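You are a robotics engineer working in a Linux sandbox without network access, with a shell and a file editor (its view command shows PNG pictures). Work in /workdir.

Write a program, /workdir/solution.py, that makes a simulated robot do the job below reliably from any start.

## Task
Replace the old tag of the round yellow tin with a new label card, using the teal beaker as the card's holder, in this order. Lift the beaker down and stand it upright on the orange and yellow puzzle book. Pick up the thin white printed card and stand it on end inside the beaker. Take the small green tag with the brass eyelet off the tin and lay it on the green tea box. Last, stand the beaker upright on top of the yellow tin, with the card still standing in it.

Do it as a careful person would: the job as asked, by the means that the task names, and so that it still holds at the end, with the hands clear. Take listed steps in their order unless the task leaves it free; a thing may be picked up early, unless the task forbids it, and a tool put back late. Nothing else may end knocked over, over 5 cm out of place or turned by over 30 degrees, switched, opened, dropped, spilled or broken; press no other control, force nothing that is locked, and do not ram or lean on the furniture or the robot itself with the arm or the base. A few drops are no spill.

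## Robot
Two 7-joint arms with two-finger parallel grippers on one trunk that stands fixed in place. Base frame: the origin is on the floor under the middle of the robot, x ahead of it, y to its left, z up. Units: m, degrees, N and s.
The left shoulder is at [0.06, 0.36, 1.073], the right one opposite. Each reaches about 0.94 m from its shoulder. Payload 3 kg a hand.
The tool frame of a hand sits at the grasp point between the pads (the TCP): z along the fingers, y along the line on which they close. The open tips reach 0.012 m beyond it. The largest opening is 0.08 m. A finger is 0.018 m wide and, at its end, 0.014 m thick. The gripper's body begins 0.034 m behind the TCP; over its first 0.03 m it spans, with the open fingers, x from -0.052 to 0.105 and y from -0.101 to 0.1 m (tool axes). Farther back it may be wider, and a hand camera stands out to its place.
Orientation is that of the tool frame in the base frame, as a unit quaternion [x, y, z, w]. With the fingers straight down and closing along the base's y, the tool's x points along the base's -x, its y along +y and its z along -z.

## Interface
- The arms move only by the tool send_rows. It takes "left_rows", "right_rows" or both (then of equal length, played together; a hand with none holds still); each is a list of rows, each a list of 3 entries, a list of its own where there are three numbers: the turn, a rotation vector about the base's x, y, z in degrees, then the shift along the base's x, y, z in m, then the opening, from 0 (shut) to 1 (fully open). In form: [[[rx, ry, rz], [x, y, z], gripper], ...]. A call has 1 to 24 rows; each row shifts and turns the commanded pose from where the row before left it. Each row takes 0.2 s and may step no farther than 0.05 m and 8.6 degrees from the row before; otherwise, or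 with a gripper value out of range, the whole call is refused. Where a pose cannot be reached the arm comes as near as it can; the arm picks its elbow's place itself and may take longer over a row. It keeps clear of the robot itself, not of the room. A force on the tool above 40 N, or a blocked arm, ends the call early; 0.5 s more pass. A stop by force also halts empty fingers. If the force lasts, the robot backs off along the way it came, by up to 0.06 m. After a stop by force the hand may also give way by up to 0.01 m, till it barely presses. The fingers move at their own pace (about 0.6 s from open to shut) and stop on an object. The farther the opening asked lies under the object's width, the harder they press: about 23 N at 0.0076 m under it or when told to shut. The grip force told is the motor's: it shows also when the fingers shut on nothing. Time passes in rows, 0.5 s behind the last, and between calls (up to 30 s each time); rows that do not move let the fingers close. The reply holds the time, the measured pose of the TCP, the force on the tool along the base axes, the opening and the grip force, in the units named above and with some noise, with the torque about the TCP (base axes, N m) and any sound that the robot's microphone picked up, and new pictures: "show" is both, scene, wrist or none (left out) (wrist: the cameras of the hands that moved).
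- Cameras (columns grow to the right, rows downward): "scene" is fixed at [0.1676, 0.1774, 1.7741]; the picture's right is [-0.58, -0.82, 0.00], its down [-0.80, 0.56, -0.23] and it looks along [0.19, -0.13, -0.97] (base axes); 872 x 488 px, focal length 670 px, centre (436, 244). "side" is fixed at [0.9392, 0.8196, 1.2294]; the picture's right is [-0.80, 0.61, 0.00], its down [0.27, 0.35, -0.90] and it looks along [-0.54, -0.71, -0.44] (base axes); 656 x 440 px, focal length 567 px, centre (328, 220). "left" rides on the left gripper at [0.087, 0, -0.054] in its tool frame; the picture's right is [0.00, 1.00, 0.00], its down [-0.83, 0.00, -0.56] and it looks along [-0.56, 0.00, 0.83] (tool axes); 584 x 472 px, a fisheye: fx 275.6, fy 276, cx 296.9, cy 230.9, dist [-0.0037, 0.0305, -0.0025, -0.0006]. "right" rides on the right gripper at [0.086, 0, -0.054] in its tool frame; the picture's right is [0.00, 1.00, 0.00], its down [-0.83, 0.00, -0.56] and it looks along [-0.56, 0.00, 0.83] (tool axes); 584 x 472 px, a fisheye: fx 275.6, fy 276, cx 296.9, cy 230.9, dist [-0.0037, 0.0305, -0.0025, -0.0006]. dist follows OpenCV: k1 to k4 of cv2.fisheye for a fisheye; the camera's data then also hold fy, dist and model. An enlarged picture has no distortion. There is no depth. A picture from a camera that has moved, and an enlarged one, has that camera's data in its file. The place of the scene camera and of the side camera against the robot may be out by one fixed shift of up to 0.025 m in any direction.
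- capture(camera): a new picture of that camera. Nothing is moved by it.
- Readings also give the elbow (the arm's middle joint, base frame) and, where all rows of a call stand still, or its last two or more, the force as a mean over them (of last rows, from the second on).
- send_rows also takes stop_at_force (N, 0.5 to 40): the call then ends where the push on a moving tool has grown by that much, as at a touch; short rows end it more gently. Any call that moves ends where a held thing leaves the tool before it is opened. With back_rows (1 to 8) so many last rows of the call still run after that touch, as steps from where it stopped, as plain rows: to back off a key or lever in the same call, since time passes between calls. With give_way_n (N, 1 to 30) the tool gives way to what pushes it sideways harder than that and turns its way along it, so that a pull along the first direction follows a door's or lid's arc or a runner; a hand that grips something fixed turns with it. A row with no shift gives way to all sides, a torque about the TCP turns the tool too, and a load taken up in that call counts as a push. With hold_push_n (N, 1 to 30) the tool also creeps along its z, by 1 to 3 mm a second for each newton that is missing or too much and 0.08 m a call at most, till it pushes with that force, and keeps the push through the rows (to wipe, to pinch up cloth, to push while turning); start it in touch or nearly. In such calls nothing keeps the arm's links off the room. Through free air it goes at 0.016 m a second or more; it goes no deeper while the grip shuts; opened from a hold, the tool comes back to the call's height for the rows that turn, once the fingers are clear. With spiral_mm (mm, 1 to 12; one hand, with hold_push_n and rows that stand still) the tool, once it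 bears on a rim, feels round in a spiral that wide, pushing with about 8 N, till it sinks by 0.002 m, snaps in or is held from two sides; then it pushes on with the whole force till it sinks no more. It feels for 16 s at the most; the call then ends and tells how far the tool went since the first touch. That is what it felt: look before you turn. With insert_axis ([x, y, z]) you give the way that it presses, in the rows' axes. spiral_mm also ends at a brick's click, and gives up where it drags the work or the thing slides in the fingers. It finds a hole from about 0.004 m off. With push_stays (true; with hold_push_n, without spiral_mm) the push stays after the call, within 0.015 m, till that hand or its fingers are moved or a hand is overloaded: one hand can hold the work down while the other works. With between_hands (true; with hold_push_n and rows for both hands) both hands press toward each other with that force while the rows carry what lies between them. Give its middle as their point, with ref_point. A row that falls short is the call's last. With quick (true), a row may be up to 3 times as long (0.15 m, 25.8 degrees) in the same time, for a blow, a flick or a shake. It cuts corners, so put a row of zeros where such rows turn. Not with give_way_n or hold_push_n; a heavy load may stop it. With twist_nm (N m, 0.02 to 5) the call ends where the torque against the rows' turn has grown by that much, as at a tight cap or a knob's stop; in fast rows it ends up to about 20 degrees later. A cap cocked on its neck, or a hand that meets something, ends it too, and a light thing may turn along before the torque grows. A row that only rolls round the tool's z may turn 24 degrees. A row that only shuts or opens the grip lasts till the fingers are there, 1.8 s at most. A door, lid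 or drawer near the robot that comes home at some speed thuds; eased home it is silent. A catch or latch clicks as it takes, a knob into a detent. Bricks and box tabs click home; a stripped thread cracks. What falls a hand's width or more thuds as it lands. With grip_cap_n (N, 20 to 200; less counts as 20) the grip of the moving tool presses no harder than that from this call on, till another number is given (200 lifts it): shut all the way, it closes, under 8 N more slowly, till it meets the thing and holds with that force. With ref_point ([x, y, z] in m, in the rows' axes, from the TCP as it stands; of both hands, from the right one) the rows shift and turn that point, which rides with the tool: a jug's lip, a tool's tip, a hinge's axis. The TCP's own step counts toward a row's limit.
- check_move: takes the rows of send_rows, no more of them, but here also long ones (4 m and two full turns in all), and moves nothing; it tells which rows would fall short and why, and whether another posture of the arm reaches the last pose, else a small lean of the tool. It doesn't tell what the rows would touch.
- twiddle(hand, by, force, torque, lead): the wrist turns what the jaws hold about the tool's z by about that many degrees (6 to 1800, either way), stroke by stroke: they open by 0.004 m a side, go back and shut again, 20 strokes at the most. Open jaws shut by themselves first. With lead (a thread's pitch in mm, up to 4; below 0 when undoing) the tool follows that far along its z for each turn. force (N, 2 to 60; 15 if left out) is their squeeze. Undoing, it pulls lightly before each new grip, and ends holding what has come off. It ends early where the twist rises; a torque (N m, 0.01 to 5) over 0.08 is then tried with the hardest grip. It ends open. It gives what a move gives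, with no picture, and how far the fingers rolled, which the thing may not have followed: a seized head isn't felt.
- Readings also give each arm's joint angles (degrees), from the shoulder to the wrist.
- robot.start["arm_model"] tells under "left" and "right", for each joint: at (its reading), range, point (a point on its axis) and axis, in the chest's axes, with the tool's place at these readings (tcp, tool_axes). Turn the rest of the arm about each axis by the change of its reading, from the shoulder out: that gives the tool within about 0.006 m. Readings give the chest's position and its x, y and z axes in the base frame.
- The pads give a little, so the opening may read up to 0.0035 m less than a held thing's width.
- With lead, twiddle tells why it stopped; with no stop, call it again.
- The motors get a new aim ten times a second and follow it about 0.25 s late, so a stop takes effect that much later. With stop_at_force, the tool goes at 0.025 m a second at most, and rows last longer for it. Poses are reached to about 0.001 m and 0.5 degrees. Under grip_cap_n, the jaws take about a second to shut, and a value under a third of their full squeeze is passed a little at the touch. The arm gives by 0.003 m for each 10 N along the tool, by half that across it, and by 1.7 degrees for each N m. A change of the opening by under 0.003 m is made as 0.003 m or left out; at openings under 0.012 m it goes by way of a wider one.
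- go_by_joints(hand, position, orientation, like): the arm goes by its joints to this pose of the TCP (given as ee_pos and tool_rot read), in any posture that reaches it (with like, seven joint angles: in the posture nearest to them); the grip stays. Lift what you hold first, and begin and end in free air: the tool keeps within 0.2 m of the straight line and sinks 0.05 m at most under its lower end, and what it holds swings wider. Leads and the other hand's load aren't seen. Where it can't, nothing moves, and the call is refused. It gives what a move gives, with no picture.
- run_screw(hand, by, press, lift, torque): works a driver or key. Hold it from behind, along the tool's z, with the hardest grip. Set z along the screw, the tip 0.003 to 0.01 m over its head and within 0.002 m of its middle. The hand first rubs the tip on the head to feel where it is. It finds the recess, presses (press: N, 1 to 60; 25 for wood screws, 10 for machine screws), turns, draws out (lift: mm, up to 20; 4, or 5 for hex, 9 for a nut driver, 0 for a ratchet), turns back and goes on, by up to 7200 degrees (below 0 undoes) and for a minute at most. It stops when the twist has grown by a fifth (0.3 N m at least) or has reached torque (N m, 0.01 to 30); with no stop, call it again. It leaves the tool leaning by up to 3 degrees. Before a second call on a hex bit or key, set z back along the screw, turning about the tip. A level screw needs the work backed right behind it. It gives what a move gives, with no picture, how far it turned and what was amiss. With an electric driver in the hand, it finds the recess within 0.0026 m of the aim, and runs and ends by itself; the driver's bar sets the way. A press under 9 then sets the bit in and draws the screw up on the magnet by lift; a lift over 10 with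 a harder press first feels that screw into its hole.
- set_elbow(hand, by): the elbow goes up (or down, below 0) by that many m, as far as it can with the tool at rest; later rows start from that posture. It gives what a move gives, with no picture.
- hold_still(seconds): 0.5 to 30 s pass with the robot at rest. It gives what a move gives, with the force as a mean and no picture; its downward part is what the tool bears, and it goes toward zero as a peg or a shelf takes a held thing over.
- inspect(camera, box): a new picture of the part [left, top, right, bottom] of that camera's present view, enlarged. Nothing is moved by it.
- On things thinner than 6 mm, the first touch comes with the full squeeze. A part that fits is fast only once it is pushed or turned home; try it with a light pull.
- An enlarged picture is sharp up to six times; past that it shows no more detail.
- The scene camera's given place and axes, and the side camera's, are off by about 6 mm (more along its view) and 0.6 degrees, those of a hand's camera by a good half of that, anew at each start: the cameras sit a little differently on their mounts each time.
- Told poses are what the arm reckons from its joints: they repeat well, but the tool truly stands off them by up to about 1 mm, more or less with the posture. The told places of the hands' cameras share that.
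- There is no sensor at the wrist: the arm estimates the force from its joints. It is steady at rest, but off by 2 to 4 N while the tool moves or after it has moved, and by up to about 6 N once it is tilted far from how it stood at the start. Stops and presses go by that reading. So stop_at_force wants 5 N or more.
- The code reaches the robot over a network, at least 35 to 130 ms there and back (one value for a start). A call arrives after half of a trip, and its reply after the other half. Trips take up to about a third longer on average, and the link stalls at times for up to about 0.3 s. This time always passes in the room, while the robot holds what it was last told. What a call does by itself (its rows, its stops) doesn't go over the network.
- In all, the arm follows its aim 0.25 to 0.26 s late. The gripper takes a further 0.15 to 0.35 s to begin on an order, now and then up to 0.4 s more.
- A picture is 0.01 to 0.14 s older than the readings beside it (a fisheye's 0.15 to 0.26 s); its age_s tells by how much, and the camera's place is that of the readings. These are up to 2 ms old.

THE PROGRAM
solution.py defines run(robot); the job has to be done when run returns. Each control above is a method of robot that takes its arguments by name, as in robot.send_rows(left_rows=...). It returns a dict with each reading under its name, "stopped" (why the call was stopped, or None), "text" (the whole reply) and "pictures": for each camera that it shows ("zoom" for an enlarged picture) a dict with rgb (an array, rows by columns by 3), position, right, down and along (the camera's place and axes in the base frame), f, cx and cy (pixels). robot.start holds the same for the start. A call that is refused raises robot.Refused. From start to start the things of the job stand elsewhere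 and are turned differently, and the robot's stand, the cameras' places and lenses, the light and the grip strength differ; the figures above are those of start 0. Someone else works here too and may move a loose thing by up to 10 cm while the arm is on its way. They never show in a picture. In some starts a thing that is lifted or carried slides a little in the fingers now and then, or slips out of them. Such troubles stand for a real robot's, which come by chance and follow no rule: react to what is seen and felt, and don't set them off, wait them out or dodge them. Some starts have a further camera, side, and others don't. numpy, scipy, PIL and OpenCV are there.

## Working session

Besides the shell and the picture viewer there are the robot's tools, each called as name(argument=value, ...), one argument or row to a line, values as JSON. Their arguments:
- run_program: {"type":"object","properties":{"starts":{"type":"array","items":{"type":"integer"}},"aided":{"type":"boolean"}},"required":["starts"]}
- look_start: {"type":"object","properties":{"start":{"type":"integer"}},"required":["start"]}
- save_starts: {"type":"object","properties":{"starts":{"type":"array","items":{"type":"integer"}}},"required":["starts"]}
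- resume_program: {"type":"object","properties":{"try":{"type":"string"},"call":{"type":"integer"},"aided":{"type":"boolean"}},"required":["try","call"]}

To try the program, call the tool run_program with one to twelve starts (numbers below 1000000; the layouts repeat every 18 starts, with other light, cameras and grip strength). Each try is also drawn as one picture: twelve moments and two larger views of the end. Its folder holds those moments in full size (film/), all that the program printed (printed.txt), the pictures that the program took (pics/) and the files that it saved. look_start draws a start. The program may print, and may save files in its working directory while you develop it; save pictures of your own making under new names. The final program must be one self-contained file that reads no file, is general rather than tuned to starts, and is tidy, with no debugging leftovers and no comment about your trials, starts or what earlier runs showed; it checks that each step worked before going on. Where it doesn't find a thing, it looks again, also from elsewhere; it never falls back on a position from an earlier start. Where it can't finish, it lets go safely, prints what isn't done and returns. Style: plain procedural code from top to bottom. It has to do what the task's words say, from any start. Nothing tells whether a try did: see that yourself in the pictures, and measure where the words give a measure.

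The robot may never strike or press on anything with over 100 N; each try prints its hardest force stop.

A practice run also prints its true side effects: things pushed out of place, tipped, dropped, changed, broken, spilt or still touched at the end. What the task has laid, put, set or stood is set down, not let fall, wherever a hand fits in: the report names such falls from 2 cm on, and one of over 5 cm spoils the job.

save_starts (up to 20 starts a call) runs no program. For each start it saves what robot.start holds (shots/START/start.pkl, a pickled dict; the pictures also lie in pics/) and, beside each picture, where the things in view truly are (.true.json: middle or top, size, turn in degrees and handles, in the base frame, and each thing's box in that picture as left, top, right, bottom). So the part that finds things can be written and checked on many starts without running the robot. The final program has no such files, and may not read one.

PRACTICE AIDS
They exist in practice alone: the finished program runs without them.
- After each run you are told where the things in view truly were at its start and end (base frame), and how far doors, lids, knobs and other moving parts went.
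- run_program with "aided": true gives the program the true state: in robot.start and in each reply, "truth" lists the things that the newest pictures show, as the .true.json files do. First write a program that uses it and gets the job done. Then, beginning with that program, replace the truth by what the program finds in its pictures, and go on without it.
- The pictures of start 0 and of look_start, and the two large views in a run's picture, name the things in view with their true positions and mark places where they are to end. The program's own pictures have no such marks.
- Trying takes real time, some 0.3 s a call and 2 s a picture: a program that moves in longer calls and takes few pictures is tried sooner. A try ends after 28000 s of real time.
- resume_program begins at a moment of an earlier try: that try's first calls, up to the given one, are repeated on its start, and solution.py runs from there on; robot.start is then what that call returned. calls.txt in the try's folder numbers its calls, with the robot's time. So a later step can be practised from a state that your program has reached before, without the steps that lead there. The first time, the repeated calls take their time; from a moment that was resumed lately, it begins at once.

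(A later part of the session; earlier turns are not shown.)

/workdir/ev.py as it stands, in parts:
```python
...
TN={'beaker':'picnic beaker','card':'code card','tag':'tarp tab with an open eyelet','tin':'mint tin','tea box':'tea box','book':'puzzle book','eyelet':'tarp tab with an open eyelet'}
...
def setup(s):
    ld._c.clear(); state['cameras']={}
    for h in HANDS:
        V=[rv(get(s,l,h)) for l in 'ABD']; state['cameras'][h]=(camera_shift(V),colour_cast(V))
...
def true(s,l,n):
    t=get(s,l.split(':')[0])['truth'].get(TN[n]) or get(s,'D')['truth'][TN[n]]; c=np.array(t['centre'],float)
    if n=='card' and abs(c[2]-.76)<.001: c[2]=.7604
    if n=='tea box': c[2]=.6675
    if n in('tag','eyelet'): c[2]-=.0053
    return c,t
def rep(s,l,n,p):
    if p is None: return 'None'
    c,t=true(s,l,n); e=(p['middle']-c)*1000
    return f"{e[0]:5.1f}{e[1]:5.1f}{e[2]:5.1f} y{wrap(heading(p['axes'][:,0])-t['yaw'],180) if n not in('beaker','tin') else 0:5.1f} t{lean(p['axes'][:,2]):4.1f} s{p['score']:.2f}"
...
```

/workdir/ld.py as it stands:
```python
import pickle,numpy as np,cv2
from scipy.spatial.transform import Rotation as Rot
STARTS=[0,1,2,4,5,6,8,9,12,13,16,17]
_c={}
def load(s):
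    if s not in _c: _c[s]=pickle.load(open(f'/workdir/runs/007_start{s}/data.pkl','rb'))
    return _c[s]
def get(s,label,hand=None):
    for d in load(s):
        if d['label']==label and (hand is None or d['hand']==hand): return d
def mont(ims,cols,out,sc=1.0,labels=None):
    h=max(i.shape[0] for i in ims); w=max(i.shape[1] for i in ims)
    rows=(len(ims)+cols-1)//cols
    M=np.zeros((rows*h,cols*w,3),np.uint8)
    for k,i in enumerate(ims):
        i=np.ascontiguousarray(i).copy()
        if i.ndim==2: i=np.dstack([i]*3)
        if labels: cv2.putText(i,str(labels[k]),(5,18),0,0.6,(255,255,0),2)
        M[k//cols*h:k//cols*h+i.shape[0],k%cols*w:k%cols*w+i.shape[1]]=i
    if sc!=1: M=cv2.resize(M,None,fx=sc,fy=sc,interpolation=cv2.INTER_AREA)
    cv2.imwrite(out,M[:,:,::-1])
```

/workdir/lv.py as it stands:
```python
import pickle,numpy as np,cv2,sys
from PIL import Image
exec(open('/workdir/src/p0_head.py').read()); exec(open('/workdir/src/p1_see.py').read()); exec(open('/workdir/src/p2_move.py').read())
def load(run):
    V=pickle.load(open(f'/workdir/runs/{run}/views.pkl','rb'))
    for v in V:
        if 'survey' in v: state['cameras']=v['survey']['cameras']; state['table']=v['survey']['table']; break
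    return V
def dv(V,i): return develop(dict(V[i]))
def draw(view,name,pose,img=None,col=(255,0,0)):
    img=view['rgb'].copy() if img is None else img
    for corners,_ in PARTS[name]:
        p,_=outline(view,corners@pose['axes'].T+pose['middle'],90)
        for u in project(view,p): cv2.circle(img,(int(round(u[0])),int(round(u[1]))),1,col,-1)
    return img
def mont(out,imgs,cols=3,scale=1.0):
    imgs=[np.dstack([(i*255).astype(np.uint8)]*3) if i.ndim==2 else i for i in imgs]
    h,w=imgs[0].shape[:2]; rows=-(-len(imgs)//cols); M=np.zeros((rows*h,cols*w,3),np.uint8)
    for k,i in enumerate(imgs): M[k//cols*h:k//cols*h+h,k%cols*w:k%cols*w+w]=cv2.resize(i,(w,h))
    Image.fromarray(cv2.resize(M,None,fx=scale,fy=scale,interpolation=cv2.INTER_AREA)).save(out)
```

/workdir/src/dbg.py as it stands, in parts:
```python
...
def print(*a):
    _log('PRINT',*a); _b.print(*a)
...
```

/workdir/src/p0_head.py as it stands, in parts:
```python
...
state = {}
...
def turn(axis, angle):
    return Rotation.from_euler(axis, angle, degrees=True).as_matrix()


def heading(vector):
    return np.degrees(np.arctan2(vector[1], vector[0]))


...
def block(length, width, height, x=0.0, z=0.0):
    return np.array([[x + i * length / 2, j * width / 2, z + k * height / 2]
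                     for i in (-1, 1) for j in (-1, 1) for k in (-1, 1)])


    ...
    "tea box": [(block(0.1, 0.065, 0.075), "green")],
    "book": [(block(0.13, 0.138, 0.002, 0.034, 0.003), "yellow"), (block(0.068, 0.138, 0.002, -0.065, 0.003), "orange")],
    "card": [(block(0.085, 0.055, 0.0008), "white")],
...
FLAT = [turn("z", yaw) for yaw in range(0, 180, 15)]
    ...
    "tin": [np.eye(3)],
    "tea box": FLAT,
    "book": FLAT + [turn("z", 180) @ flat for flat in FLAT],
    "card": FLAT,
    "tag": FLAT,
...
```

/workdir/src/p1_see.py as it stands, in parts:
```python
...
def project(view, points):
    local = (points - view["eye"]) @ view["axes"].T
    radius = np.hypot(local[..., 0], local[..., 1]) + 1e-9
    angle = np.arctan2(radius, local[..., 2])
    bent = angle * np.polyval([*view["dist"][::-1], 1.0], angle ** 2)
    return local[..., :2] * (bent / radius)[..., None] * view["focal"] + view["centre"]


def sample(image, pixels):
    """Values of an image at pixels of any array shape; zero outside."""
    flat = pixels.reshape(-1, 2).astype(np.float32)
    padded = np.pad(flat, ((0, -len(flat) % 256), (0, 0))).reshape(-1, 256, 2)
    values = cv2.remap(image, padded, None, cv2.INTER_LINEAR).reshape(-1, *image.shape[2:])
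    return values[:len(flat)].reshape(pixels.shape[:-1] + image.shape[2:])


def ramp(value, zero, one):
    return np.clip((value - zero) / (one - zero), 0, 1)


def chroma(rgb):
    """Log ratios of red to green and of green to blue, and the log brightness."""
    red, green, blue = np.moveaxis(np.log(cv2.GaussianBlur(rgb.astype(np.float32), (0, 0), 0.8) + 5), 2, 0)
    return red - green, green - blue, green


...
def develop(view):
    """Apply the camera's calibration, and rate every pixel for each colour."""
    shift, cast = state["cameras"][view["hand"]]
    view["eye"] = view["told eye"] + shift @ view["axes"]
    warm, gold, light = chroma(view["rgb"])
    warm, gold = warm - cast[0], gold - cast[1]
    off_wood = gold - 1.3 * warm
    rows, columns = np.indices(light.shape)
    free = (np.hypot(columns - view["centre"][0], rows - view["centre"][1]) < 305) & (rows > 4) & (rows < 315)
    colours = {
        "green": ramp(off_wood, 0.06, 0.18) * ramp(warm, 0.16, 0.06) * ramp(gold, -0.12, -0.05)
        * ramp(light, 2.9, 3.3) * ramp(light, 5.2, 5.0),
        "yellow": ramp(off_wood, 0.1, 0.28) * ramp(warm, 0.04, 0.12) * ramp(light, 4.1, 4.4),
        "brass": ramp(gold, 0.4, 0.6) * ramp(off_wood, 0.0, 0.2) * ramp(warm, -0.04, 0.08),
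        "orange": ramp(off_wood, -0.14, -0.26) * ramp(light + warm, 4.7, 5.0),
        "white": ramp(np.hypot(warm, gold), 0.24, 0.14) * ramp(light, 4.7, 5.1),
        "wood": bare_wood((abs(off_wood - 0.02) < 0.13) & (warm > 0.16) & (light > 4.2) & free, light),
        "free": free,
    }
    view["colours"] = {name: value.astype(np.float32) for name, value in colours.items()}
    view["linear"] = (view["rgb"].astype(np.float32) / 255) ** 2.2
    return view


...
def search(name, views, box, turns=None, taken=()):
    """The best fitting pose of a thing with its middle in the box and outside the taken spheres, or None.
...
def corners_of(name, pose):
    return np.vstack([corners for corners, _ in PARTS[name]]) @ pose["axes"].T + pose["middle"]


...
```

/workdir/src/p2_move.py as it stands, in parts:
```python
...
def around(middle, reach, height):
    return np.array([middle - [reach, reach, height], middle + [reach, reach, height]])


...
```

run_program(
  starts=[0,8,4,17],
  aided=true,
)

```text
start 0: the program ran to its end; ended at 231 s after 110 calls; force stops 0; side effects: none; picture: runs/009_start0/film.png
truly, at the start (base frame, m): picnic beaker middle [0.48, 0.445, 0.755], turned -90.0 degrees; puzzle book middle [0.373, -0.224, 0.634], turned -82.0 degrees; code card middle [0.53, 0.225, 0.76], turned -90.0 degrees; tarp tab with an open eyelet middle [0.745, 0.251, 0.687], turned -90.0 degrees; tea box middle [0.48, 0.445, 0.667], turned -90.0 degrees; mint tin middle [0.745, 0.251, 0.655], turned -90.0 degrees; fan rotor middle [0.821, -0.219, 0.996], turned to 0.0 degrees (shut 0.0, open 360.0); cordless fan middle [0.822, -0.214, 0.867], turned -98.0 degrees; speaker key middle [0.762, 0.034, 0.716], slid to -0.0 (shut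 0.0, open 0.003)
truly, at the end (base frame, m): picnic beaker middle [0.746, 0.25, 0.73], turned -111.0 degrees; puzzle book middle [0.373, -0.224, 0.634], turned -82.0 degrees; code card middle [0.746, 0.249, 0.747], turned -179.0 degrees; tarp tab with an open eyelet middle [0.489, 0.443, 0.712], turned -94.0 degrees; tea box middle [0.481, 0.445, 0.667], turned -90.0 degrees; mint tin middle [0.745, 0.251, 0.655], turned -90.0 degrees
truly, parts that move: fan rotor turns from 0 (shut) to 360 (open) degrees: 0 at the start, 0 to 0 on the way, 0 at the end; speaker key slides from 0 (shut) to 3 (open) mm: -0 at the start, -0 to -0 on the way, -0 at the end; fan speed key slides from 0 (shut) to 3 (open) mm: -0 at the start, -0 to -0 on the way, -0 at the end

start 8: the program ran to its end; ended at 243 s after 111 calls; force stops 0; side effects: none; picture: runs/009_start8/film.png
truly, at the start (base frame, m): picnic beaker middle [0.53, 0.295, 0.755], turned -90.0 degrees; puzzle book middle [0.423, -0.374, 0.634], turned -82.0 degrees; code card middle [0.58, 0.075, 0.76], turned -90.0 degrees; tarp tab with an open eyelet middle [0.795, 0.101, 0.687], turned -90.0 degrees; tea box middle [0.53, 0.295, 0.667], turned -90.0 degrees; mint tin middle [0.795, 0.101, 0.655], turned -90.0 degrees; fan rotor middle [0.871, -0.369, 0.996], turned to 0.0 degrees (shut 0.0, open 360.0); cordless fan middle [0.872, -0.363, 0.867], turned -98.0 degrees; speaker key middle [0.812, -0.115, 0.716], slid to -0.0 (shut 0.0, open 0.003); snack packet middle [0.506, -0.205, 0.64], turned -65.0 degrees; candles box middle [0.58, 0.075, 0.695], turned -90.0 degrees; leather handbag middle [0.662, -0.392, 0.717], turned -140.0 degrees; portable speaker middle [0.812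, -0.115, 0.672], turned -98.0 degrees
truly, at the end (base frame, m): picnic beaker middle [0.796, 0.101, 0.73], turned -103.0 degrees; puzzle book middle [0.423, -0.374, 0.634], turned -82.0 degrees; code card middle [0.798, 0.102, 0.735], turned 34.0 degrees; tarp tab with an open eyelet middle [0.546, 0.295, 0.712], turned -90.0 degrees; tea box middle [0.531, 0.295, 0.667], turned -90.0 degrees; mint tin middle [0.795, 0.101, 0.655], turned -90.0 degrees
truly, parts that move: fan rotor turns from 0 (shut) to 360 (open) degrees: 0 at the start, 0 to 0 on the way, 0 at the end; speaker key slides from 0 (shut) to 3 (open) mm: -0 at the start, -0 to -0 on the way, -0 at the end; fan speed key slides from 0 (shut) to 3 (open) mm: -0 at the start, -0 to -0 on the way, -0 at the end

start 4: the program ran to its end; ended at 236 s after 114 calls; force stops 0; side effects: none; picture: runs/009_start4/film.png
truly, at the start (base frame, m): picnic beaker middle [0.48, 0.345, 0.755], turned -90.0 degrees; puzzle book middle [0.373, -0.324, 0.634], turned -82.0 degrees; code card middle [0.53, 0.125, 0.76], turned -90.0 degrees; tarp tab with an open eyelet middle [0.745, 0.151, 0.687], turned -90.0 degrees; tea box middle [0.48, 0.345, 0.667], turned -90.0 degrees; mint tin middle [0.745, 0.151, 0.655], turned -90.0 degrees; candles box middle [0.53, 0.125, 0.695], turned -90.0 degrees; fan rotor middle [0.821, -0.319, 0.996], turned to 0.0 degrees (shut 0.0, open 360.0)
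truly, at the end (base frame, m): picnic beaker middle [0.746, 0.15, 0.73], turned -105.0 degrees; puzzle book middle [0.373, -0.324, 0.634], turned -82.0 degrees; code card middle [0.745, 0.148, 0.735], turned -108.0 degrees; tarp tab with an open eyelet middle [0.5, 0.331, 0.712], turned -90.0 degrees; tea box middle [0.48, 0.345, 0.667], turned -90.0 degrees; mint tin middle [0.745, 0.151, 0.655], turned -90.0 degrees
truly, parts that move: fan rotor turns from 0 (shut) to 360 (open) degrees: 0 at the start, 0 to 0 on the way, 0 at the end; fan speed key slides from 0 (shut) to 3 (open) mm: -0 at the start, -0 to -0 on the way, -0 at the end; speaker key slides from 0 (shut) to 3 (open) mm: -0 at the start, -0 to -0 on the way, -0 at the end

start 17: the program ran to its end; ended at 241 s after 114 calls; force stops 1, the hardest at 40 N; side effects: none; picture: runs/009_start17/film.png
truly, at the start (base frame, m): picnic beaker middle [0.48, 0.345, 0.755], turned -90.0 degrees; puzzle book middle [0.373, -0.324, 0.634], turned -82.0 degrees; code card middle [0.53, 0.125, 0.76], turned -90.0 degrees; tarp tab with an open eyelet middle [0.745, 0.151, 0.687], turned -90.0 degrees; tea box middle [0.48, 0.345, 0.667], turned -90.0 degrees; mint tin middle [0.745, 0.151, 0.655], turned -90.0 degrees; snack packet middle [0.456, -0.155, 0.64], turned -65.0 degrees; candles box middle [0.53, 0.125, 0.695], turned -90.0 degrees; speaker key middle [0.762, -0.066, 0.716], slid to -0.0 (shut 0.0, open 0.003); fan rotor middle [0.821, -0.319, 0.996], turned to 0.0 degrees (shut 0.0, open 360.0); card box middle [0.294, 0.043, 0.662], turned -115.0 degrees; cordless fan middle [0.822, -0.314, 0.867], turned -98.0 degrees; leather handbag middle [0.612,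 -0.343, 0.717], turned -140.0 degrees; portable speaker middle [0.762, -0.066, 0.672], turned -98.0 degrees
truly, at the end (base frame, m): picnic beaker middle [0.748, 0.15, 0.73], turned -105.0 degrees; puzzle book middle [0.373, -0.324, 0.634], turned -82.0 degrees; code card middle [0.75, 0.149, 0.735], turned -26.0 degrees; tarp tab with an open eyelet middle [0.483, 0.345, 0.712], turned -89.0 degrees; tea box middle [0.481, 0.345, 0.667], turned -90.0 degrees; mint tin middle [0.745, 0.151, 0.655], turned -90.0 degrees
truly, parts that move: speaker key slides from 0 (shut) to 3 (open) mm: -0 at the start, -0 to -0 on the way, -0 at the end; fan rotor turns from 0 (shut) to 360 (open) degrees: 0 at the start, 0 to 0 on the way, 0 at the end; fan speed key slides from 0 (shut) to 3 (open) mm: -0 at the start, -0 to -0 on the way, -0 at the end
```

```bash
cd /workdir; for s in 0 8 4 17; do echo == $s; grep -E "locate (tea|tin|book)|PRINT|STOP|card_in|card_top|search eyelet|SOUND|lower_till" runs/009_start$s/log.txt | cut -c1-150; done
```

```text
== 0
[  71.3] locate book .  -> True [ 0.3722 -0.224   0.6371] yaw -81.3 lean 0.0 s 0.97 TRUE err [-0.8 -0.   3.1] 0.2s
[  72.3] STOP call 25 stopped in row 18 (left hand): the force on the tool changed by as much as was asked; the commanded pose now l
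[  76.6] lower_till_touch left [ 0.3718 -0.2246  0.7246] z[ 0.16 -0.3  -0.94]y[0.88 0.47 0.  ] 0.026  -> True  16.7s
[  80.3] locate book .  -> True [ 0.3717 -0.2243  0.6371] yaw -81.8 lean 0.0 s 0.68 TRUE err [-1.3 -0.3  3.1] 0.2s
[ 126.9] card_in_fingers . [ 0.3731 -0.2254  0.8382] z[ 0.  0. -1.]y[-0.47  0.88  0.  ]  -> [-0.0008  0.      0.0288] yaw 0.0 lean 0.4 s 1.28  0.3s
[ 137.3] card_top_edge . [ 0.3738 -0.2256  0.686 ] yaw 0.2 lean 0.0 s 0.64  -> [ 0.3738 -0.2256  0.748 ] yaw 27.0 s 3.80  0.2s
[ 164.7] locate tea box .  -> True [0.4864 0.4446 0.6701] yaw 86.2 lean 0.0 s 0.53 TRUE err [ 6.4 -0.4  3.1] 0.1s
[ 165.8] STOP call 77 stopped in row 13 (left hand): the force on the tool changed by as much as was asked; the commanded pose now l
[ 169.0] lower_till_touch left [0.4865 0.4434 0.7244] z[ 0. -0. -1.]y[0.23 0.97 0.  ] 0.013  -> True  17.2s
[ 173.4] search eyelet . .  -> [0.4868 0.4436 0.7093] yaw -0.0 lean 0.0 s 1.00  TRUE err [-2.2  0.6  2.6] 0.0s
[ 200.8] locate tin .  -> True [0.7451 0.2503 0.6576] yaw -0.8 lean 0.0 s 0.99 TRUE err [ 0.1 -0.7  2.6] 0.0s
[ 201.7] STOP call 97 stopped in row 19 (left hand): the force on the tool changed by as much as was asked; the commanded pose now l
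[ 206.0] lower_till_touch left [0.7452 0.2498 0.7696] z[ 0.34 -0.06 -0.94]y[ 0.16  0.99 -0.  ] 0.026  -> True  17.1s
[ 209.7] locate tin .  -> True [0.7449 0.2501 0.6576] yaw -0.5 lean 0.0 s 0.57 TRUE err [-0.1 -0.9  2.6] 0.0s
[ 209.7] card_top_edge . [0.7452 0.2493 0.7298] yaw -0.7 lean 0.0 s 1.00  -> [0.7581 0.2472 0.7723] yaw 81.0 s 4.52  0.2s
[ 231.2] search eyelet . .  -> [0.4856 0.4419 0.7094] yaw 0.2 lean 0.0 s 0.95  TRUE err [-3.4 -1.1  2.7] 0.1s
== 8
[  77.1] locate book .  -> True [ 0.421  -0.3734  0.6345] yaw -81.8 lean 0.0 s 0.97 TRUE err [-2.   0.6  0.5] 0.3s
[  78.2] STOP call 25 stopped in row 16 (right hand): the force on the tool changed by as much as was asked; the commanded pose now 
[  82.1] lower_till_touch right [ 0.4208 -0.3736  0.7218] z[ 0.34 -0.01 -0.94]y[0.04 1.   0.  ] 0.026  -> True  14.8s
[  87.5] locate book .  -> True [ 0.4212 -0.3735  0.6345] yaw -81.7 lean 0.0 s 0.62 TRUE err [-1.8  0.5  0.5] 0.2s
[ 133.9] card_in_fingers . [ 0.4207 -0.3724  0.8387] z[-0.  0. -1.]y[-0.45  0.9   0.  ]  -> [0.     0.     0.0304] yaw 0.0 lean 0.4 s 1.14  0.3s
[ 144.6] card_top_edge . [ 0.4215 -0.3734  0.6874] yaw -0.8 lean 0.0 s 0.68  -> [ 0.4226 -0.3751  0.7509] yaw 33.0 s 3.19  0.1s
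[ 172.0] locate tea box .  -> True [0.5428 0.2958 0.6675] yaw 89.4 lean 0.0 s 0.74 TRUE err [12.8  0.8  0.5] 0.1s
[ 172.9] STOP call 78 stopped in row 12 (left hand): the force on the tool changed by as much as was asked; the commanded pose now l
[ 176.0] lower_till_touch left [0.543  0.2958 0.7222] z[ 0.  0. -1.]y[0.58 0.82 0.  ] 0.013  -> True  15.3s
[ 180.4] search eyelet . .  -> [0.5445 0.2959 0.7067] yaw -0.4 lean 0.0 s 1.00  TRUE err [-1.5  0.9 -0. ] 0.0s
[ 211.2] locate tin .  -> True [0.7939 0.1018 0.655 ] yaw -0.5 lean 0.0 s 1.00 TRUE err [-1.1  0.8 -0. ] 0.0s
[ 212.0] STOP call 98 stopped in row 17 (left hand): the force on the tool changed by as much as was asked; the commanded pose now l
[ 216.1] lower_till_touch left [0.7938 0.1022 0.767 ] z[ 0.32 -0.11 -0.94]y[ 0.33  0.94 -0.  ] 0.026  -> True  14.5s
[ 220.2] locate tin .  -> True [0.7948 0.102  0.655 ] yaw -0.7 lean 0.0 s 0.56 TRUE err [-0.2  1.  -0. ] 0.0s
[ 220.2] card_top_edge . [0.7945 0.1028 0.7305] yaw 3.8 lean 0.0 s 0.91  -> [0.7867 0.1045 0.794 ] yaw 78.0 s 3.74  0.2s
[ 243.3] search eyelet . .  -> [0.5416 0.2966 0.7067] yaw -0.2 lean 0.0 s 0.69  TRUE err [-4.4  1.6 -0. ] 0.1s
== 4
[  70.2] locate book .  -> True [ 0.3709 -0.3248  0.6404] yaw -80.7 lean 0.0 s 0.76 TRUE err [-2.1 -0.8  6.4] 0.2s
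[  71.2] STOP call 25 stopped in row 20 (left hand): the force on the tool changed by as much as was asked; the commanded pose now l
[  75.7] lower_till_touch left [ 0.3708 -0.3253  0.7272] z[ 0.14 -0.31 -0.94]y[0.91 0.41 0.  ] 0.026  -> True  17.0s
[  79.1] locate book .  -> True [ 0.3699 -0.3257  0.6404] yaw -81.5 lean 0.0 s 0.60 TRUE err [-3.1 -1.7  6.4] 0.2s
[ 126.8] card_in_fingers . [ 0.3706 -0.3285  0.8387] z[ 0. -0. -1.]y[-0.41  0.91 -0.  ]  -> [-0.0016  0.      0.028 ] yaw 0.0 lean 0.4 s 0.93  0.3s
[ 138.0] card_top_edge . [ 0.3689 -0.3255  0.6883] yaw 0.1 lean 0.0 s 0.69  -> [ 0.3689 -0.3255  0.7263] yaw 27.0 s 3.23  0.1s
[ 166.0] locate tea box .  -> False [0.5091 0.362  0.6734] yaw -0.1 lean 0.0 s 0.48 TRUE err [29.1 17.   6.4] 0.1s
[ 168.2] locate tea box .  -> False [0.4989 0.3331 0.6734] yaw 0.3 lean 0.0 s 0.59 TRUE err [ 18.9 -11.9   6.4] 0.1s
[ 170.4] locate tea box .  -> True [0.4981 0.3314 0.6734] yaw 0.3 lean 0.0 s 0.64 TRUE err [ 18.1 -13.6   6.4] 0.1s
[ 171.4] STOP call 81 stopped in row 13 (left hand): the force on the tool changed by as much as was asked; the commanded pose now l
[ 174.6] lower_till_touch left [0.498  0.3324 0.7269] z[ 0. -0. -1.]y[0.53 0.85 0.  ] 0.013  -> True  16.5s
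[ 178.9] search eyelet . .  -> [0.4979 0.3324 0.7126] yaw 0.1 lean 0.0 s 1.00  TRUE err [-2.1  1.4  5.9] 0.0s
[ 206.4] locate tin .  -> True [0.7451 0.1497 0.6609] yaw 0.6 lean 0.0 s 0.99 TRUE err [ 0.1 -1.3  5.9] 0.0s
[ 207.2] STOP call 101 stopped in row 20 (left hand): the force on the tool changed by as much as was asked; the commanded pose now l
[ 211.7] lower_till_touch left [0.7454 0.1493 0.7735] z[ 0.32 -0.1  -0.94]y[ 0.29  0.96 -0.  ] 0.026  -> True  16.6s
[ 215.1] locate tin .  -> True [0.745  0.1491 0.6609] yaw -2.9 lean 0.0 s 0.53 TRUE err [ 0.  -1.9  5.9] 0.0s
[ 215.1] card_top_edge . [0.7455 0.1491 0.7309] yaw 1.5 lean 0.0 s 0.98  -> [0.7493 0.148  0.7719] yaw 75.0 s 3.69  0.1s
[ 236.2] search eyelet . .  -> [0.4959 0.3263 0.7126] yaw -0.1 lean 0.0 s 0.80  TRUE err [-4.1 -4.7  5.9] 0.0s
== 17
[  72.9] locate book .  -> True [ 0.3723 -0.3277  0.6294] yaw -82.0 lean 0.0 s 0.79 TRUE err [-0.7 -3.7 -4.6] 0.3s
[  74.2] STOP call 26 stopped in row 15 (left hand): the force on the tool changed by as much as was asked; the commanded pose now l
[  77.8] STOP call 27 stopped in row 3 (left hand): the force on the tool changed by as much as was asked; the commanded pose now li
[  79.3] lower_till_touch left [ 0.3728 -0.3277  0.7164] z[ 0.14 -0.31 -0.94]y[0.91 0.41 0.  ] 0.026  -> True  19.5s
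[  82.9] locate book .  -> True [ 0.3727 -0.3268  0.6294] yaw -81.9 lean 0.0 s 0.61 TRUE err [-0.3 -2.8 -4.6] 0.2s
[ 130.8] card_in_fingers . [ 0.373  -0.3265  0.8395] z[ 0.    0.01 -1.  ]y[-0.42  0.91  0.01]  -> [-0.0064  0.      0.0392] yaw 0.0 lean 0.4 s 1.21  0
[ 142.3] card_top_edge . [ 0.3817 -0.3262  0.6764] yaw 0.2 lean 0.0 s 0.66  -> [ 0.3826 -0.3279  0.7294] yaw 27.0 s 4.10  0.2s
[ 170.0] locate tea box .  -> True [0.4816 0.346  0.6624] yaw 90.2 lean 0.0 s 0.53 TRUE err [ 1.6  1.  -4.6] 0.1s
[ 171.2] STOP call 79 stopped in row 10 (left hand): the force on the tool passed its limit at 40 N (the readings are from after the
[ 173.7] STOP call 80 stopped in row 2 (left hand): the force on the tool changed by as much as was asked; the commanded pose now li
[ 174.7] lower_till_touch left [0.4816 0.3465 0.7165] z[ 0. -0. -1.]y[ 0.29  0.96 -0.  ] 0.013  -> True  18.9s
[ 179.2] search eyelet . .  -> [0.4854 0.3456 0.7016] yaw -0.2 lean 0.0 s 1.00  TRUE err [ 2.4  0.6 -5.1] 0.0s
[ 207.1] locate tin .  -> True [0.7477 0.1512 0.6499] yaw 0.1 lean 0.0 s 0.86 TRUE err [ 2.7  0.2 -5.1] 0.0s
[ 208.0] STOP call 100 stopped in row 14 (left hand): the force on the tool changed by as much as was asked; the commanded pose now l
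[ 211.5] STOP call 101 stopped in row 4 (left hand): the force on the tool changed by as much as was asked; the commanded pose now li
[ 212.8] lower_till_touch left [0.7475 0.1519 0.7615] z[ 0.33 -0.1  -0.94]y[ 0.29  0.96 -0.  ] 0.026  -> True  18.8s
[ 216.7] locate tin .  -> True [0.7479 0.1518 0.6499] yaw -1.0 lean 0.0 s 0.53 TRUE err [ 2.9  0.8 -5.1] 0.0s
[ 216.7] card_top_edge . [0.7486 0.1514 0.7301] yaw -0.4 lean 0.0 s 0.91  -> [0.7582 0.1488 0.7681] yaw 75.0 s 4.64  0.2s
[ 241.0] search eyelet . .  -> [0.4831 0.3468 0.7016] yaw 0.0 lean 0.0 s 0.71  TRUE err [ 0.1  1.8 -5.1] 0.1s
```

```bash
cd /workdir && grep -n -B7 -A7 "40 N" runs/009_start17/log.txt | cut -c1-250; grep -E "park|survey" runs/009_start17/log.txt | cut -c1-420
```

```text
108-[ 164.7] take_hold left tag  -> None  0.0s
109-[ 165.6] move left [0.7445 0.1518 0.7158]  -> False at [0.7443 0.1519 0.7156] q [8, 61, 11, 79, -14, 41, 7] F [-0.2, 0.6, 0.0] o 0.0127 3.7s
110-[ 168.8] travel left [0.4942 0.3428 0.7665] z[ 0. -0. -1.]y[ 0.26  0.97 -0.  ]  -> None at [0.4936 0.343  0.7658] q [-12, 23, 10, 147, -19, 12, 1] F [0.1, 0.0, -1.8] o 0.0127 15.8s
111-[ 170.0] VIEW 18 left
112-[ 170.0] search tea box . . None  -> [0.4816 0.346  0.6624] yaw 90.2 lean 0.0 s 0.53  TRUE err [ 1.6  1.  -4.6] 0.1s
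113-[ 170.0] locate tea box .  -> True [0.4816 0.346  0.6624] yaw 90.2 lean 0.0 s 0.53 TRUE err [ 1.6  1.  -4.6] 0.1s
114-[ 171.2] move left [0.4816 0.3465 0.7325] z[ 0. -0. -1.]y[ 0.29  0.96 -0.  ]  -> False at [0.4813 0.3466 0.733 ] q [-8, 28, 5, 147, -23, 6, 3] F [1.3, -1.0, -0.2] o 0.0127 4.5s
115:[ 171.2] STOP call 79 stopped in row 10 (left hand): the force on the tool passed its limit at 40 N (the readings are from after the
116-[ 173.7] move left [0.4816 0.3465 0.7065] z[ 0. -0. -1.]y[ 0.29  0.96 -0.  ] {'step': 0.002, 'feel': 6} -> True at [0.482  0.3458 0.722 ] q [-7, 30, 4, 146, -23, 4, 3] F [-0.9, -1.0, 2.9] o 0.0127 9.8s
117-[ 173.7] STOP call 80 stopped in row 2 (left hand): the force on the tool changed by as much as was asked; the commanded pose now li
118-[ 174.7] move left [0.4816 0.3465 0.7065] z[ 0. -0. -1.]y[ 0.29  0.96 -0.  ] {'step': 0.002, 'feel': 6} -> True at [0.4818 0.3458 0.7222] q [-7, 30, 4, 146, -23, 4, 3] F [-1.4, -0.9, 2.1] o 0.0127 4.6s
119-[ 174.7] lower_till_touch left [0.4816 0.3465 0.7165] z[ 0. -0. -1.]y[ 0.29  0.96 -0.  ] 0.013  -> True  18.9s
120-[ 175.5] move left [0.4818 0.3458 0.7227]  -> False at [0.4818 0.3458 0.7222] q [-7, 30, 4, 146, -23, 4, 3] F [-1.1, -0.9, 0.6] o 0.0127 3.6s
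121-[ 176.8] set_grip left 0.03  -> 0.0298  3.8s
122-[ 176.8] let_go 0.03  -> None  3.8s
[   4.7] park left right  -> None at [0.3501 0.4996 1.1502] q [-21, -44, -3, 146, -2, 78, -23] F [1.3, 0.3, -1.6] o 0.08 9.4s
[  21.3] park left right  -> None at [0.3503 0.4996 1.1504] q [-21, -44, -3, 146, -3, 78, -23] F [-1.0, -0.2, -2.4] o 0.08 8.0s
[  21.3] survey 0  -> None table 0.6249 book [ 0.3743 -0.3276  0.6294] yaw -81.7 lean 0.0 s 0.83 | tin [0.7465 0.1502 0.6499] yaw 0.2 lean 0.0 s 0.63 | tea box [0.4742 0.3431 0.6624] yaw 91.6 lean 0.0 s 0.55 | beaker [0.4776 0.3451 0.7483] yaw 0.0 lean 0.0 s 0.68 | card [0.5299 0.1239 0.7562] yaw 90.7 lean 0.0 s 0.96 | tag [0.7433 0.1505 0.6783] yaw 91.6 lean 0.0 s 0.85 117.8s
[  21.3] park right  -> None at [ 0.2497 -0.6204  1.1501] q [-50, -44, -4, 146, -2, 78, -52] F [0.7, -0.2, 0.3] o 0.08 0.0s
[  88.7] park left right  -> None at [0.3502 0.5002 1.1502] q [-21, -44, -4, 146, -2, 78, -23] F [0.2, -0.9, -2.1] o 0.08 14.5s
[  88.7] park left  -> None at [0.3502 0.5002 1.1502] q [-21, -44, -4, 146, -2, 78, -23] F [0.2, -0.9, -2.1] o 0.08 0.0s
[ 150.0] park left right  -> None at [0.3499 0.4993 1.1502] q [-21, -44, -3, 146, -2, 78, -23] F [0.6, 0.3, -0.9] o 0.08 20.3s
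[ 150.0] park right  -> None at [ 0.2495 -0.6198  1.1499] q [-49, -44, -4, 146, -2, 78, -51] F [0.0, -0.6, 0.4] o 0.0075 0.0s
[ 182.3] park left right  -> None at [0.3499 0.5001 1.1498] q [-21, -44, -4, 146, -2, 77, -23] F [2.0, 1.0, -0.9] o 0.0298 8.6s
[ 182.3] park right  -> None at [ 0.2505 -0.6196  1.15  ] q [-49, -44, -4, 146, -2, 78, -51] F [1.1, 0.1, 0.2] o 0.0075 0.0s
[ 220.9] park left right  -> None at [0.3495 0.4996 1.1505] q [-21, -44, -4, 146, -3, 78, -23] F [0.4, 1.1, -0.1] o 0.08 10.8s
[ 220.9] park left right  -> None at [0.3495 0.4996 1.1505] q [-21, -44, -4, 146, -3, 78, -23] F [0.4, 1.1, -0.1] o 0.08 0.0s
[ 241.0] park left right  -> None at [0.3505 0.4996 1.1497] q [-21, -44, -4, 146, -3, 78, -23] F [0.6, -0.7, -0.5] o 0.08 9.2s
[ 241.0] survey 1  -> None table 0.6249 book [ 0.3743 -0.3281  0.6294] yaw -81.8 lean 0.0 s 0.82 | tin [0.7457 0.1504 0.6499] yaw -1.2 lean 0.0 s 0.60 | tea box [0.4783 0.3442 0.6624] yaw 86.3 lean 0.0 s 0.66 | beaker [0.7486 0.1507 0.7248] yaw 0.5 lean 0.0 s 0.92 | tag [0.4831 0.3468 0.7016] yaw 0.0 lean 0.0 s 0.71 68.1s
```

```bash
cd /workdir && python - <<'EOF'
exec(open('/workdir/lv.py').read())
ims=[];ms=[]
for s in (0,8,4,17):
    V=load(f'009_start{s}'); v=dv(V,18); ims.append(v['rgb'][:330,100:500]); ms.append(v['colours']['green'][:330,100:500])
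mont('v/a.png',ims+ms,4,1.0)
EOF
```

```text
(no output)
```

View /workdir/v/a.png

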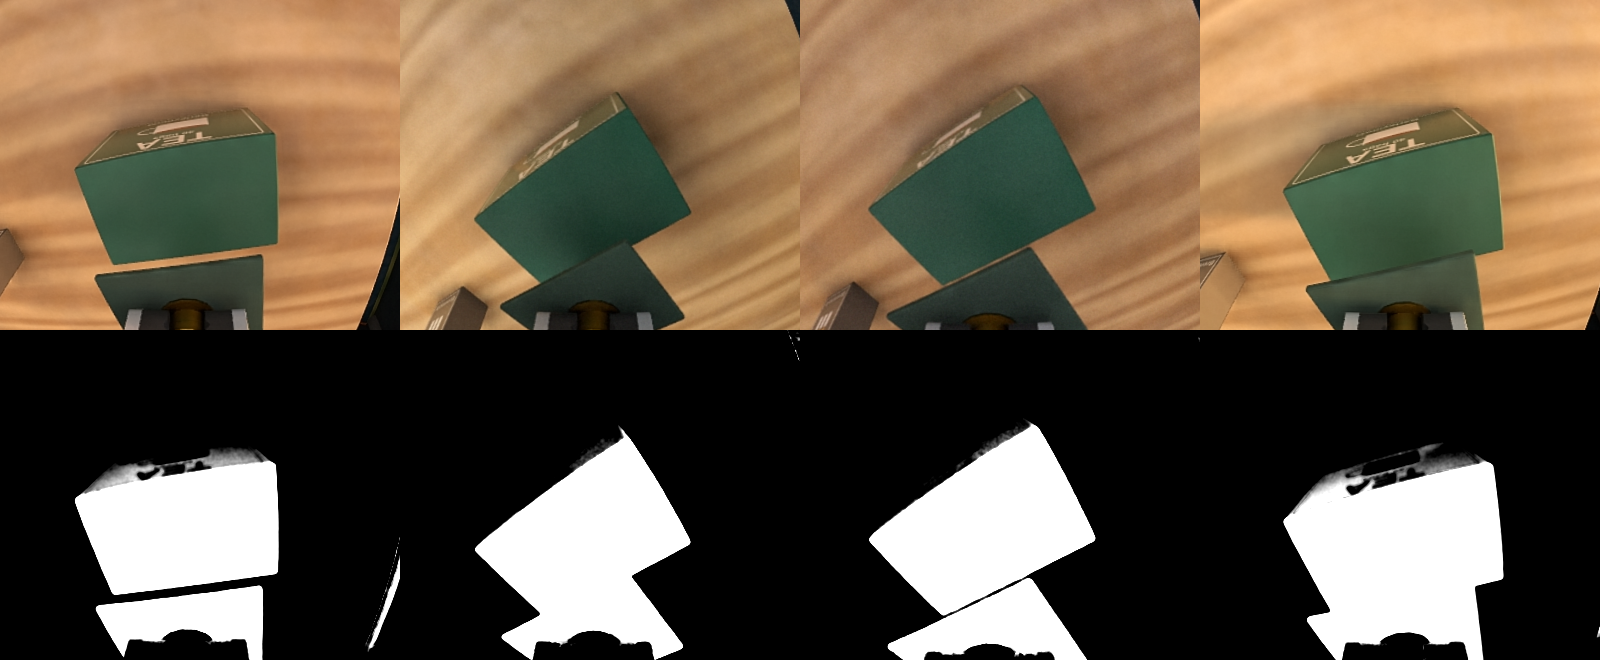

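```bash
cd /workdir && python - <<'EOF'
exec(open('/workdir/lv.py').read())
import ld
print([ (d['label'],d['hand']) for d in ld.load(0)])
for s in (0,8,4,17):
    V=load(f'009_start{s}')
    for i in (18,19,20,21):
        if 'rgb' not in V[i]: continue
        v=dv(V,i); c=np.array(V[i]['truth']['tea box']['centre']); c[2]=.6675
        w,g,l=chroma(v['rgb']); cast=state['cameras'][v['hand']][1]; w=w-cast[0]
        top=c+np.array([[x,y,.0375] for x in (-.028,-.01,.01,.028) for y in (-.045,-.02,0.02,.045)])
        side=c+np.array([[-.0325,y,z] for z in (.03,.02,0) for y in (-.035,-.02,0.02,.035)])
        print(s,i,'top',np.round(np.percentile(sample(w,project(v,top)),[0,50,90]),2),'side',np.round(np.percentile(sample(w,project(v,side)),[0,50,90]),2))
EOF
```

```text
[('start', 'right'), ('start', 'left'), ('A', 'right'), ('A', 'left'), ('B', 'right'), ('B', 'left'), ('C', 'right'), ('C', 'left'), ('D', 'right'), ('D', 'left'), ('b1hover', 'left'), ('b1near', 'left'), ('b1held', 'left'), ('b1after', 'left'), ('cardtop', 'right'), ('cardhigh', 'right'), ('cardlow', 'right'), ('cardheld', 'right'), ('helper', 'left'), ('cardafter', 'right'), ('helperafter', 'left'), ('taghover', 'left'), ('tagnear', 'left'), ('tagheld', 'left'), ('tagafter', 'left'), ('b2hover', 'left'), ('b2near', 'left'), ('b2held', 'left'), ('b2after', 'left')]
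0 18 top [-0.43 -0.4  -0.39] side [0.08 0.1  0.14]
0 19 top [-0.44 -0.39 -0.19] side [-0.02  0.1   0.13]
0 20 top [0. 0. 0.] side [0. 0. 0.]
0 21 top [0. 0. 0.] side [0. 0. 0.]
8 18 top [-0.59 -0.44 -0.27] side [0.09 0.15 0.21]
8 19 top [-0.5  -0.34 -0.21] side [-0.16  0.12  0.2 ]
8 20 top [0. 0. 0.] side [0. 0. 0.]
8 21 top [0. 0. 0.] side [0. 0. 0.]
4 18 top [-0.59 -0.46 -0.41] side [0.12 0.16 0.19]
4 19 top [-0.54 -0.43 -0.37] side [-0.48 -0.31  0.08]
4 20 top [-0.56 -0.46 -0.39] side [-0.24  0.03  0.13]
4 21 top [-0.55 -0.44 -0.21] side [0.12 0.18 0.22]
17 18 top [-0.42 -0.33 -0.24] side [0.03 0.12 0.14]
17 19 top [-0.46 -0.36 -0.19] side [0.03 0.1  0.15]
17 20 top [0. 0. 0.] side [0. 0. 0.]
17 21 top [0. 0. 0.] side [0. 0. 0.]
```

```bash
cd /workdir && python - <<'EOF'
p='src/p1_see.py'; s=open(p).read()
s=s.replace('''    view["colours"] = {name''','''    colours["deep green"] = colours["green"] * ramp(warm, -0.03, -0.15)
    view["colours"] = {name''')
open(p,'w').write(s)
p='src/p0_head.py'; s=open(p).read()
s=s.replace('''    "book": [(block(0.13''','''    "tea box top": [(block(0.1, 0.065, 0.001, z=0.037), "deep green")],
    "book": [(block(0.13''')
s=s.replace('''    "tea box": FLAT,
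''','''    "tea box": FLAT,
    "tea box top": FLAT,
''')
open(p,'w').write(s)
EOF
cat > t20.py <<'EOF'
exec(open('/workdir/ev.py').read())
exec(open('/workdir/src/p2_move.py').read())
TN['tea box top']='tea box'
def hide(v,s,l,n):
    c,t=true(s,l,n); cs=corners_of(n,{'axes':turn('z',t['yaw']),'middle':c})
    h=cv2.fillConvexPoly(np.zeros(v['rgb'].shape[:2],np.uint8),cv2.convexHull(project(v,cs).astype(np.int32)),1)
    v['colours']['free']*=ndimage.maximum_filter(h,13)==0; return v
for s in STARTS:
    setup(s); out=[]
    v=hide(V(s,'tagheld')[0],s,'tagheld','tag'); c,_=true(s,'tagheld','tea box')
    for dz in (0,0.004): out.append(rep(s,'tagheld','tea box',search('tea box top',[v],around(c+[.01,-.02,dz],.12,0))))
    v=hide(V(s,'b1held')[0],s,'b1held','beaker'); c,_=true(s,'b1held','book')
    out.append(rep(s,'b1held','book',search('book',[v],around(c+[.01,-.02,.005],.12,0.01))))
    v=V(s,'b1after')[0]
    out.append(rep(s,'b1held','book',search('book',[v],around(c+[.01,-.02,.005],.12,0.01))))
    print(s,' | '.join(out))
EOF
python t20.py
python - <<'EOF'
exec(open('/workdir/lv.py').read())
for s in (0,8,4,17):
    V=load(f'009_start{s}')
    v=dv(V,18); t=V[18]['truth']; c=np.array(t['tea box']['centre']); c[2]=.6675
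    cs=corners_of('tag',{'axes':turn('z',t['tag']['yaw']),'middle':np.array(t['tag']['centre'])-[0,0,.0053]})
    h=cv2.fillConvexPoly(np.zeros(v['rgb'].shape[:2],np.uint8),cv2.convexHull(project(v,cs).astype(np.int32)),1)
    v['colours']['free']*=ndimage.maximum_filter(h,13)==0
    p=search('tea box top',[v],around(c+[.01,.02,0],.12,0)); o=[np.round((p['middle']-c)*1000,1),round(heading(p['axes'][:,0]),1),round(p['score'],2)]
    v=dv(V,9); t=V[9]['truth']; c=np.array(t['book']['centre'])
    cs=corners_of('beaker',{'axes':np.eye(3),'middle':np.array(t['beaker']['centre'])})
    h=cv2.fillConvexPoly(np.zeros(v['rgb'].shape[:2],np.uint8),cv2.convexHull(project(v,cs).astype(np.int32)),1)
    v['colours']['free']*=ndimage.maximum_filter(h,13)==0
    p=search('book',[v],around(c+[.01,.02,.005],.12,0.01)); print(s,o,np.round((p['middle']-c)*1000,1),round(p['score'],2))
EOF
```

```text
0  -0.8 -0.0 -0.0 y  0.1 t 0.0 s1.00 |  15.5 16.4  4.0 y-89.9 t 0.0 s0.61 |  -0.8 -0.5  0.8 y -0.1 t 0.0 s0.86 |  -0.8 -0.5  1.1 y -0.1 t 0.0 s0.67
1  -1.8  1.5 -0.0 y -0.5 t 0.0 s0.98 |  15.0-13.0  4.0 y-89.9 t 0.0 s0.64 |   1.8  1.2  0.7 y  0.0 t 0.0 s0.78 |   1.7  0.9  0.6 y  0.0 t 0.0 s0.62
2  -0.3  1.1 -0.0 y -0.4 t 0.0 s1.00 |  15.8-13.8  4.0 y 89.9 t 0.0 s0.64 |   2.1 -1.2  1.5 y -0.2 t 0.0 s0.88 |   2.1 -1.4  1.3 y -0.2 t 0.0 s0.68
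4  -0.3 -1.0 -0.0 y  0.3 t 0.0 s1.00 |  16.4-15.9  4.0 y-89.6 t 0.0 s0.64 |  -2.3 -2.2  2.5 y  0.0 t 0.0 s0.83 |  -2.3 -2.3  2.5 y  0.1 t 0.0 s0.61
5  -1.7 26.8 -0.0 y -0.1 t 0.0 s0.57 | -22.6 16.2  4.0 y 89.8 t 0.0 s0.43 |  -1.9 -2.0  0.6 y -0.5 t 0.0 s0.86 |  -1.3 -1.7 -0.0 y -0.6 t 0.0 s0.68
6  -2.3 -0.6 -0.0 y -0.5 t 0.0 s0.84 |  14.6 15.9  4.0 y 89.8 t 0.0 s0.62 |   1.7 -0.7  2.7 y -0.2 t 0.0 s0.78 |   1.9 -0.7  3.0 y -0.2 t 0.0 s0.67
8  -2.2  0.8 -0.0 y  0.0 t 0.0 s1.00 |  14.2-14.4  4.0 y-89.7 t 0.0 s0.65 |  -1.2  1.1  1.3 y -0.1 t 0.0 s0.80 |  -0.8  0.9  1.0 y -0.1 t 0.0 s0.64
9  -1.2  0.6 -0.0 y  0.2 t 0.0 s1.00 |  15.2-14.5  4.0 y-89.9 t 0.0 s0.64 |   0.4 -0.4  1.4 y  0.1 t 0.0 s0.86 |   0.2 -0.4  1.4 y  0.1 t 0.0 s0.71
12  -1.5 -0.8 -0.0 y  0.2 t 0.0 s0.93 |  15.4-15.2  4.0 y-89.5 t 0.0 s0.68 |  -0.9 -0.9  1.1 y -0.0 t 0.0 s0.79 |  -0.8 -1.1  0.8 y -0.1 t 0.0 s0.65
13  -1.0  0.5 -0.0 y  0.2 t 0.0 s1.00 |  15.9-14.5  4.0 y-89.2 t 0.0 s0.68 |   0.5 -0.1  1.6 y  0.1 t 0.0 s0.80 |   0.5 -0.2  1.8 y  0.1 t 0.0 s0.67
16  -0.7  1.3 -0.0 y -0.1 t 0.0 s0.88 |  15.9-14.0  4.0 y 89.9 t 0.0 s0.67 |   0.5 -0.9  0.9 y  0.1 t 0.0 s0.87 |   0.1 -0.9  0.9 y  0.1 t 0.0 s0.68
17  -0.1  1.2 -0.0 y -0.1 t 0.0 s1.00 |  16.1-14.0  4.0 y-89.9 t 0.0 s0.67 |   0.6 -1.2  2.6 y  0.1 t 0.0 s0.85 |   0.7 -1.2  2.4 y  0.0 t 0.0 s0.70
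0 [array([-0.2, -0.6, -0. ]), np.float64(90.3), np.float32(1.0)] [-0.6 -0.7  0.9] 0.96
8 [array([-0.7,  0.9, -0. ]), np.float64(90.0), np.float32(1.0)] [-2.1  0.6  0.6] 0.97
4 [array([ 0.5, -0.1, -0. ]), np.float64(90.3), np.float32(1.0)] [-1.4 -2.4  1.9] 0.87
17 [array([-0.3, -0.4, -0. ]), np.float64(90.2), np.float32(0.9)] [ 0.5 -1.2  1.1] 0.97
```

```bash
cd /workdir && cat > t20.py <<'EOF'
exec(open('/workdir/ev.py').read())
exec(open('/workdir/src/p2_move.py').read())
TN['tea box top']='tea box'
def hide(v,s,l,n):
    c,t=true(s,l,n); cs=corners_of(n,{'axes':turn('z',t['yaw']),'middle':c})
    h=cv2.fillConvexPoly(np.zeros(v['rgb'].shape[:2],np.uint8),cv2.convexHull(project(v,cs).astype(np.int32)),1)
    v['colours']['free']*=ndimage.maximum_filter(h,13)==0; return v
ims=[]
for s in STARTS:
    setup(s); out=[]
    v=hide(V(s,'tagheld')[0],s,'tagheld','tag'); c,_=true(s,'tagheld','tea box')
    for dz in (0,0.004,-0.004): out.append(rep(s,'tagheld','tea box',search('tea box top',[v],around(c+[.013,-.02,dz],.12,0.01))))
    print(s,' | '.join(out))
    if s in(5,6,16): ims+=[v['rgb'],(v['colours']['deep green']*255).astype(np.uint8)]
mont([i[:330] for i in ims],2,'v/a.png',0.7)
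EOF
python t20.py
```

```text
0  -0.1 -0.0 -1.1 y  0.1 t 0.0 s1.00 |  -0.1 -0.0 -1.0 y  0.1 t 0.0 s1.00 |  -0.1 -0.0 -1.1 y  0.1 t 0.0 s1.00
1  -0.5  1.6 -1.6 y -0.3 t 0.0 s1.00 |  -0.6  1.6 -1.6 y -0.3 t 0.0 s1.00 |  -0.4  1.5 -1.8 y -0.3 t 0.0 s1.00
2   0.5  1.0 -1.1 y -0.2 t 0.0 s1.00 |   0.5  1.0 -1.1 y -0.2 t 0.0 s1.00 |   0.5  1.0 -1.1 y -0.2 t 0.0 s1.00
4   0.3 -1.1 -0.7 y  0.3 t 0.0 s1.00 |   0.3 -1.1 -0.7 y  0.3 t 0.0 s1.00 |   0.3 -1.1 -0.6 y  0.3 t 0.0 s1.00
5  -0.2 21.8 -1.9 y -0.3 t 0.0 s0.61 |  -0.6 -0.3 -1.5 y -0.3 t 0.0 s1.00 |   0.4 21.4 -2.8 y -0.3 t 0.0 s0.61
6   0.0 -0.3 -2.7 y -0.1 t 0.0 s1.00 |   0.0 -0.3 -2.7 y -0.1 t 0.0 s1.00 |   0.0 -0.3 -2.8 y -0.1 t 0.0 s1.00
8  -1.9  0.7 -0.3 y  0.1 t 0.0 s1.00 |  -2.0  0.7 -0.2 y  0.1 t 0.0 s1.00 |  -2.0  0.7 -0.2 y  0.1 t 0.0 s1.00
9  -0.4  0.6 -1.1 y  0.1 t 0.0 s1.00 |  -0.4  0.6 -1.2 y  0.1 t 0.0 s1.00 |  -0.3  0.6 -1.2 y  0.2 t 0.0 s1.00
12  -0.3 -0.6 -1.5 y  0.2 t 0.0 s1.00 |  -0.3 -0.6 -1.6 y  0.2 t 0.0 s1.00 |  -0.1 -0.6 -1.7 y  0.2 t 0.0 s1.00
13  -0.3  0.4 -0.9 y  0.2 t 0.0 s1.00 |  -0.2  0.4 -1.0 y  0.3 t 0.0 s1.00 |  -0.3  0.4 -0.9 y  0.2 t 0.0 s1.00
16   1.1 -0.1 -2.5 y -0.1 t 0.0 s1.00 |   1.1 -0.1 -2.5 y -0.1 t 0.0 s1.00 |   1.1 -0.1 -2.6 y -0.1 t 0.0 s1.00
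17   0.6  0.8 -1.2 y  0.1 t 0.0 s1.00 |   0.6  0.8 -1.1 y  0.1 t 0.0 s1.00 |   0.6  0.8 -1.1 y  0.1 t 0.0 s1.00
```

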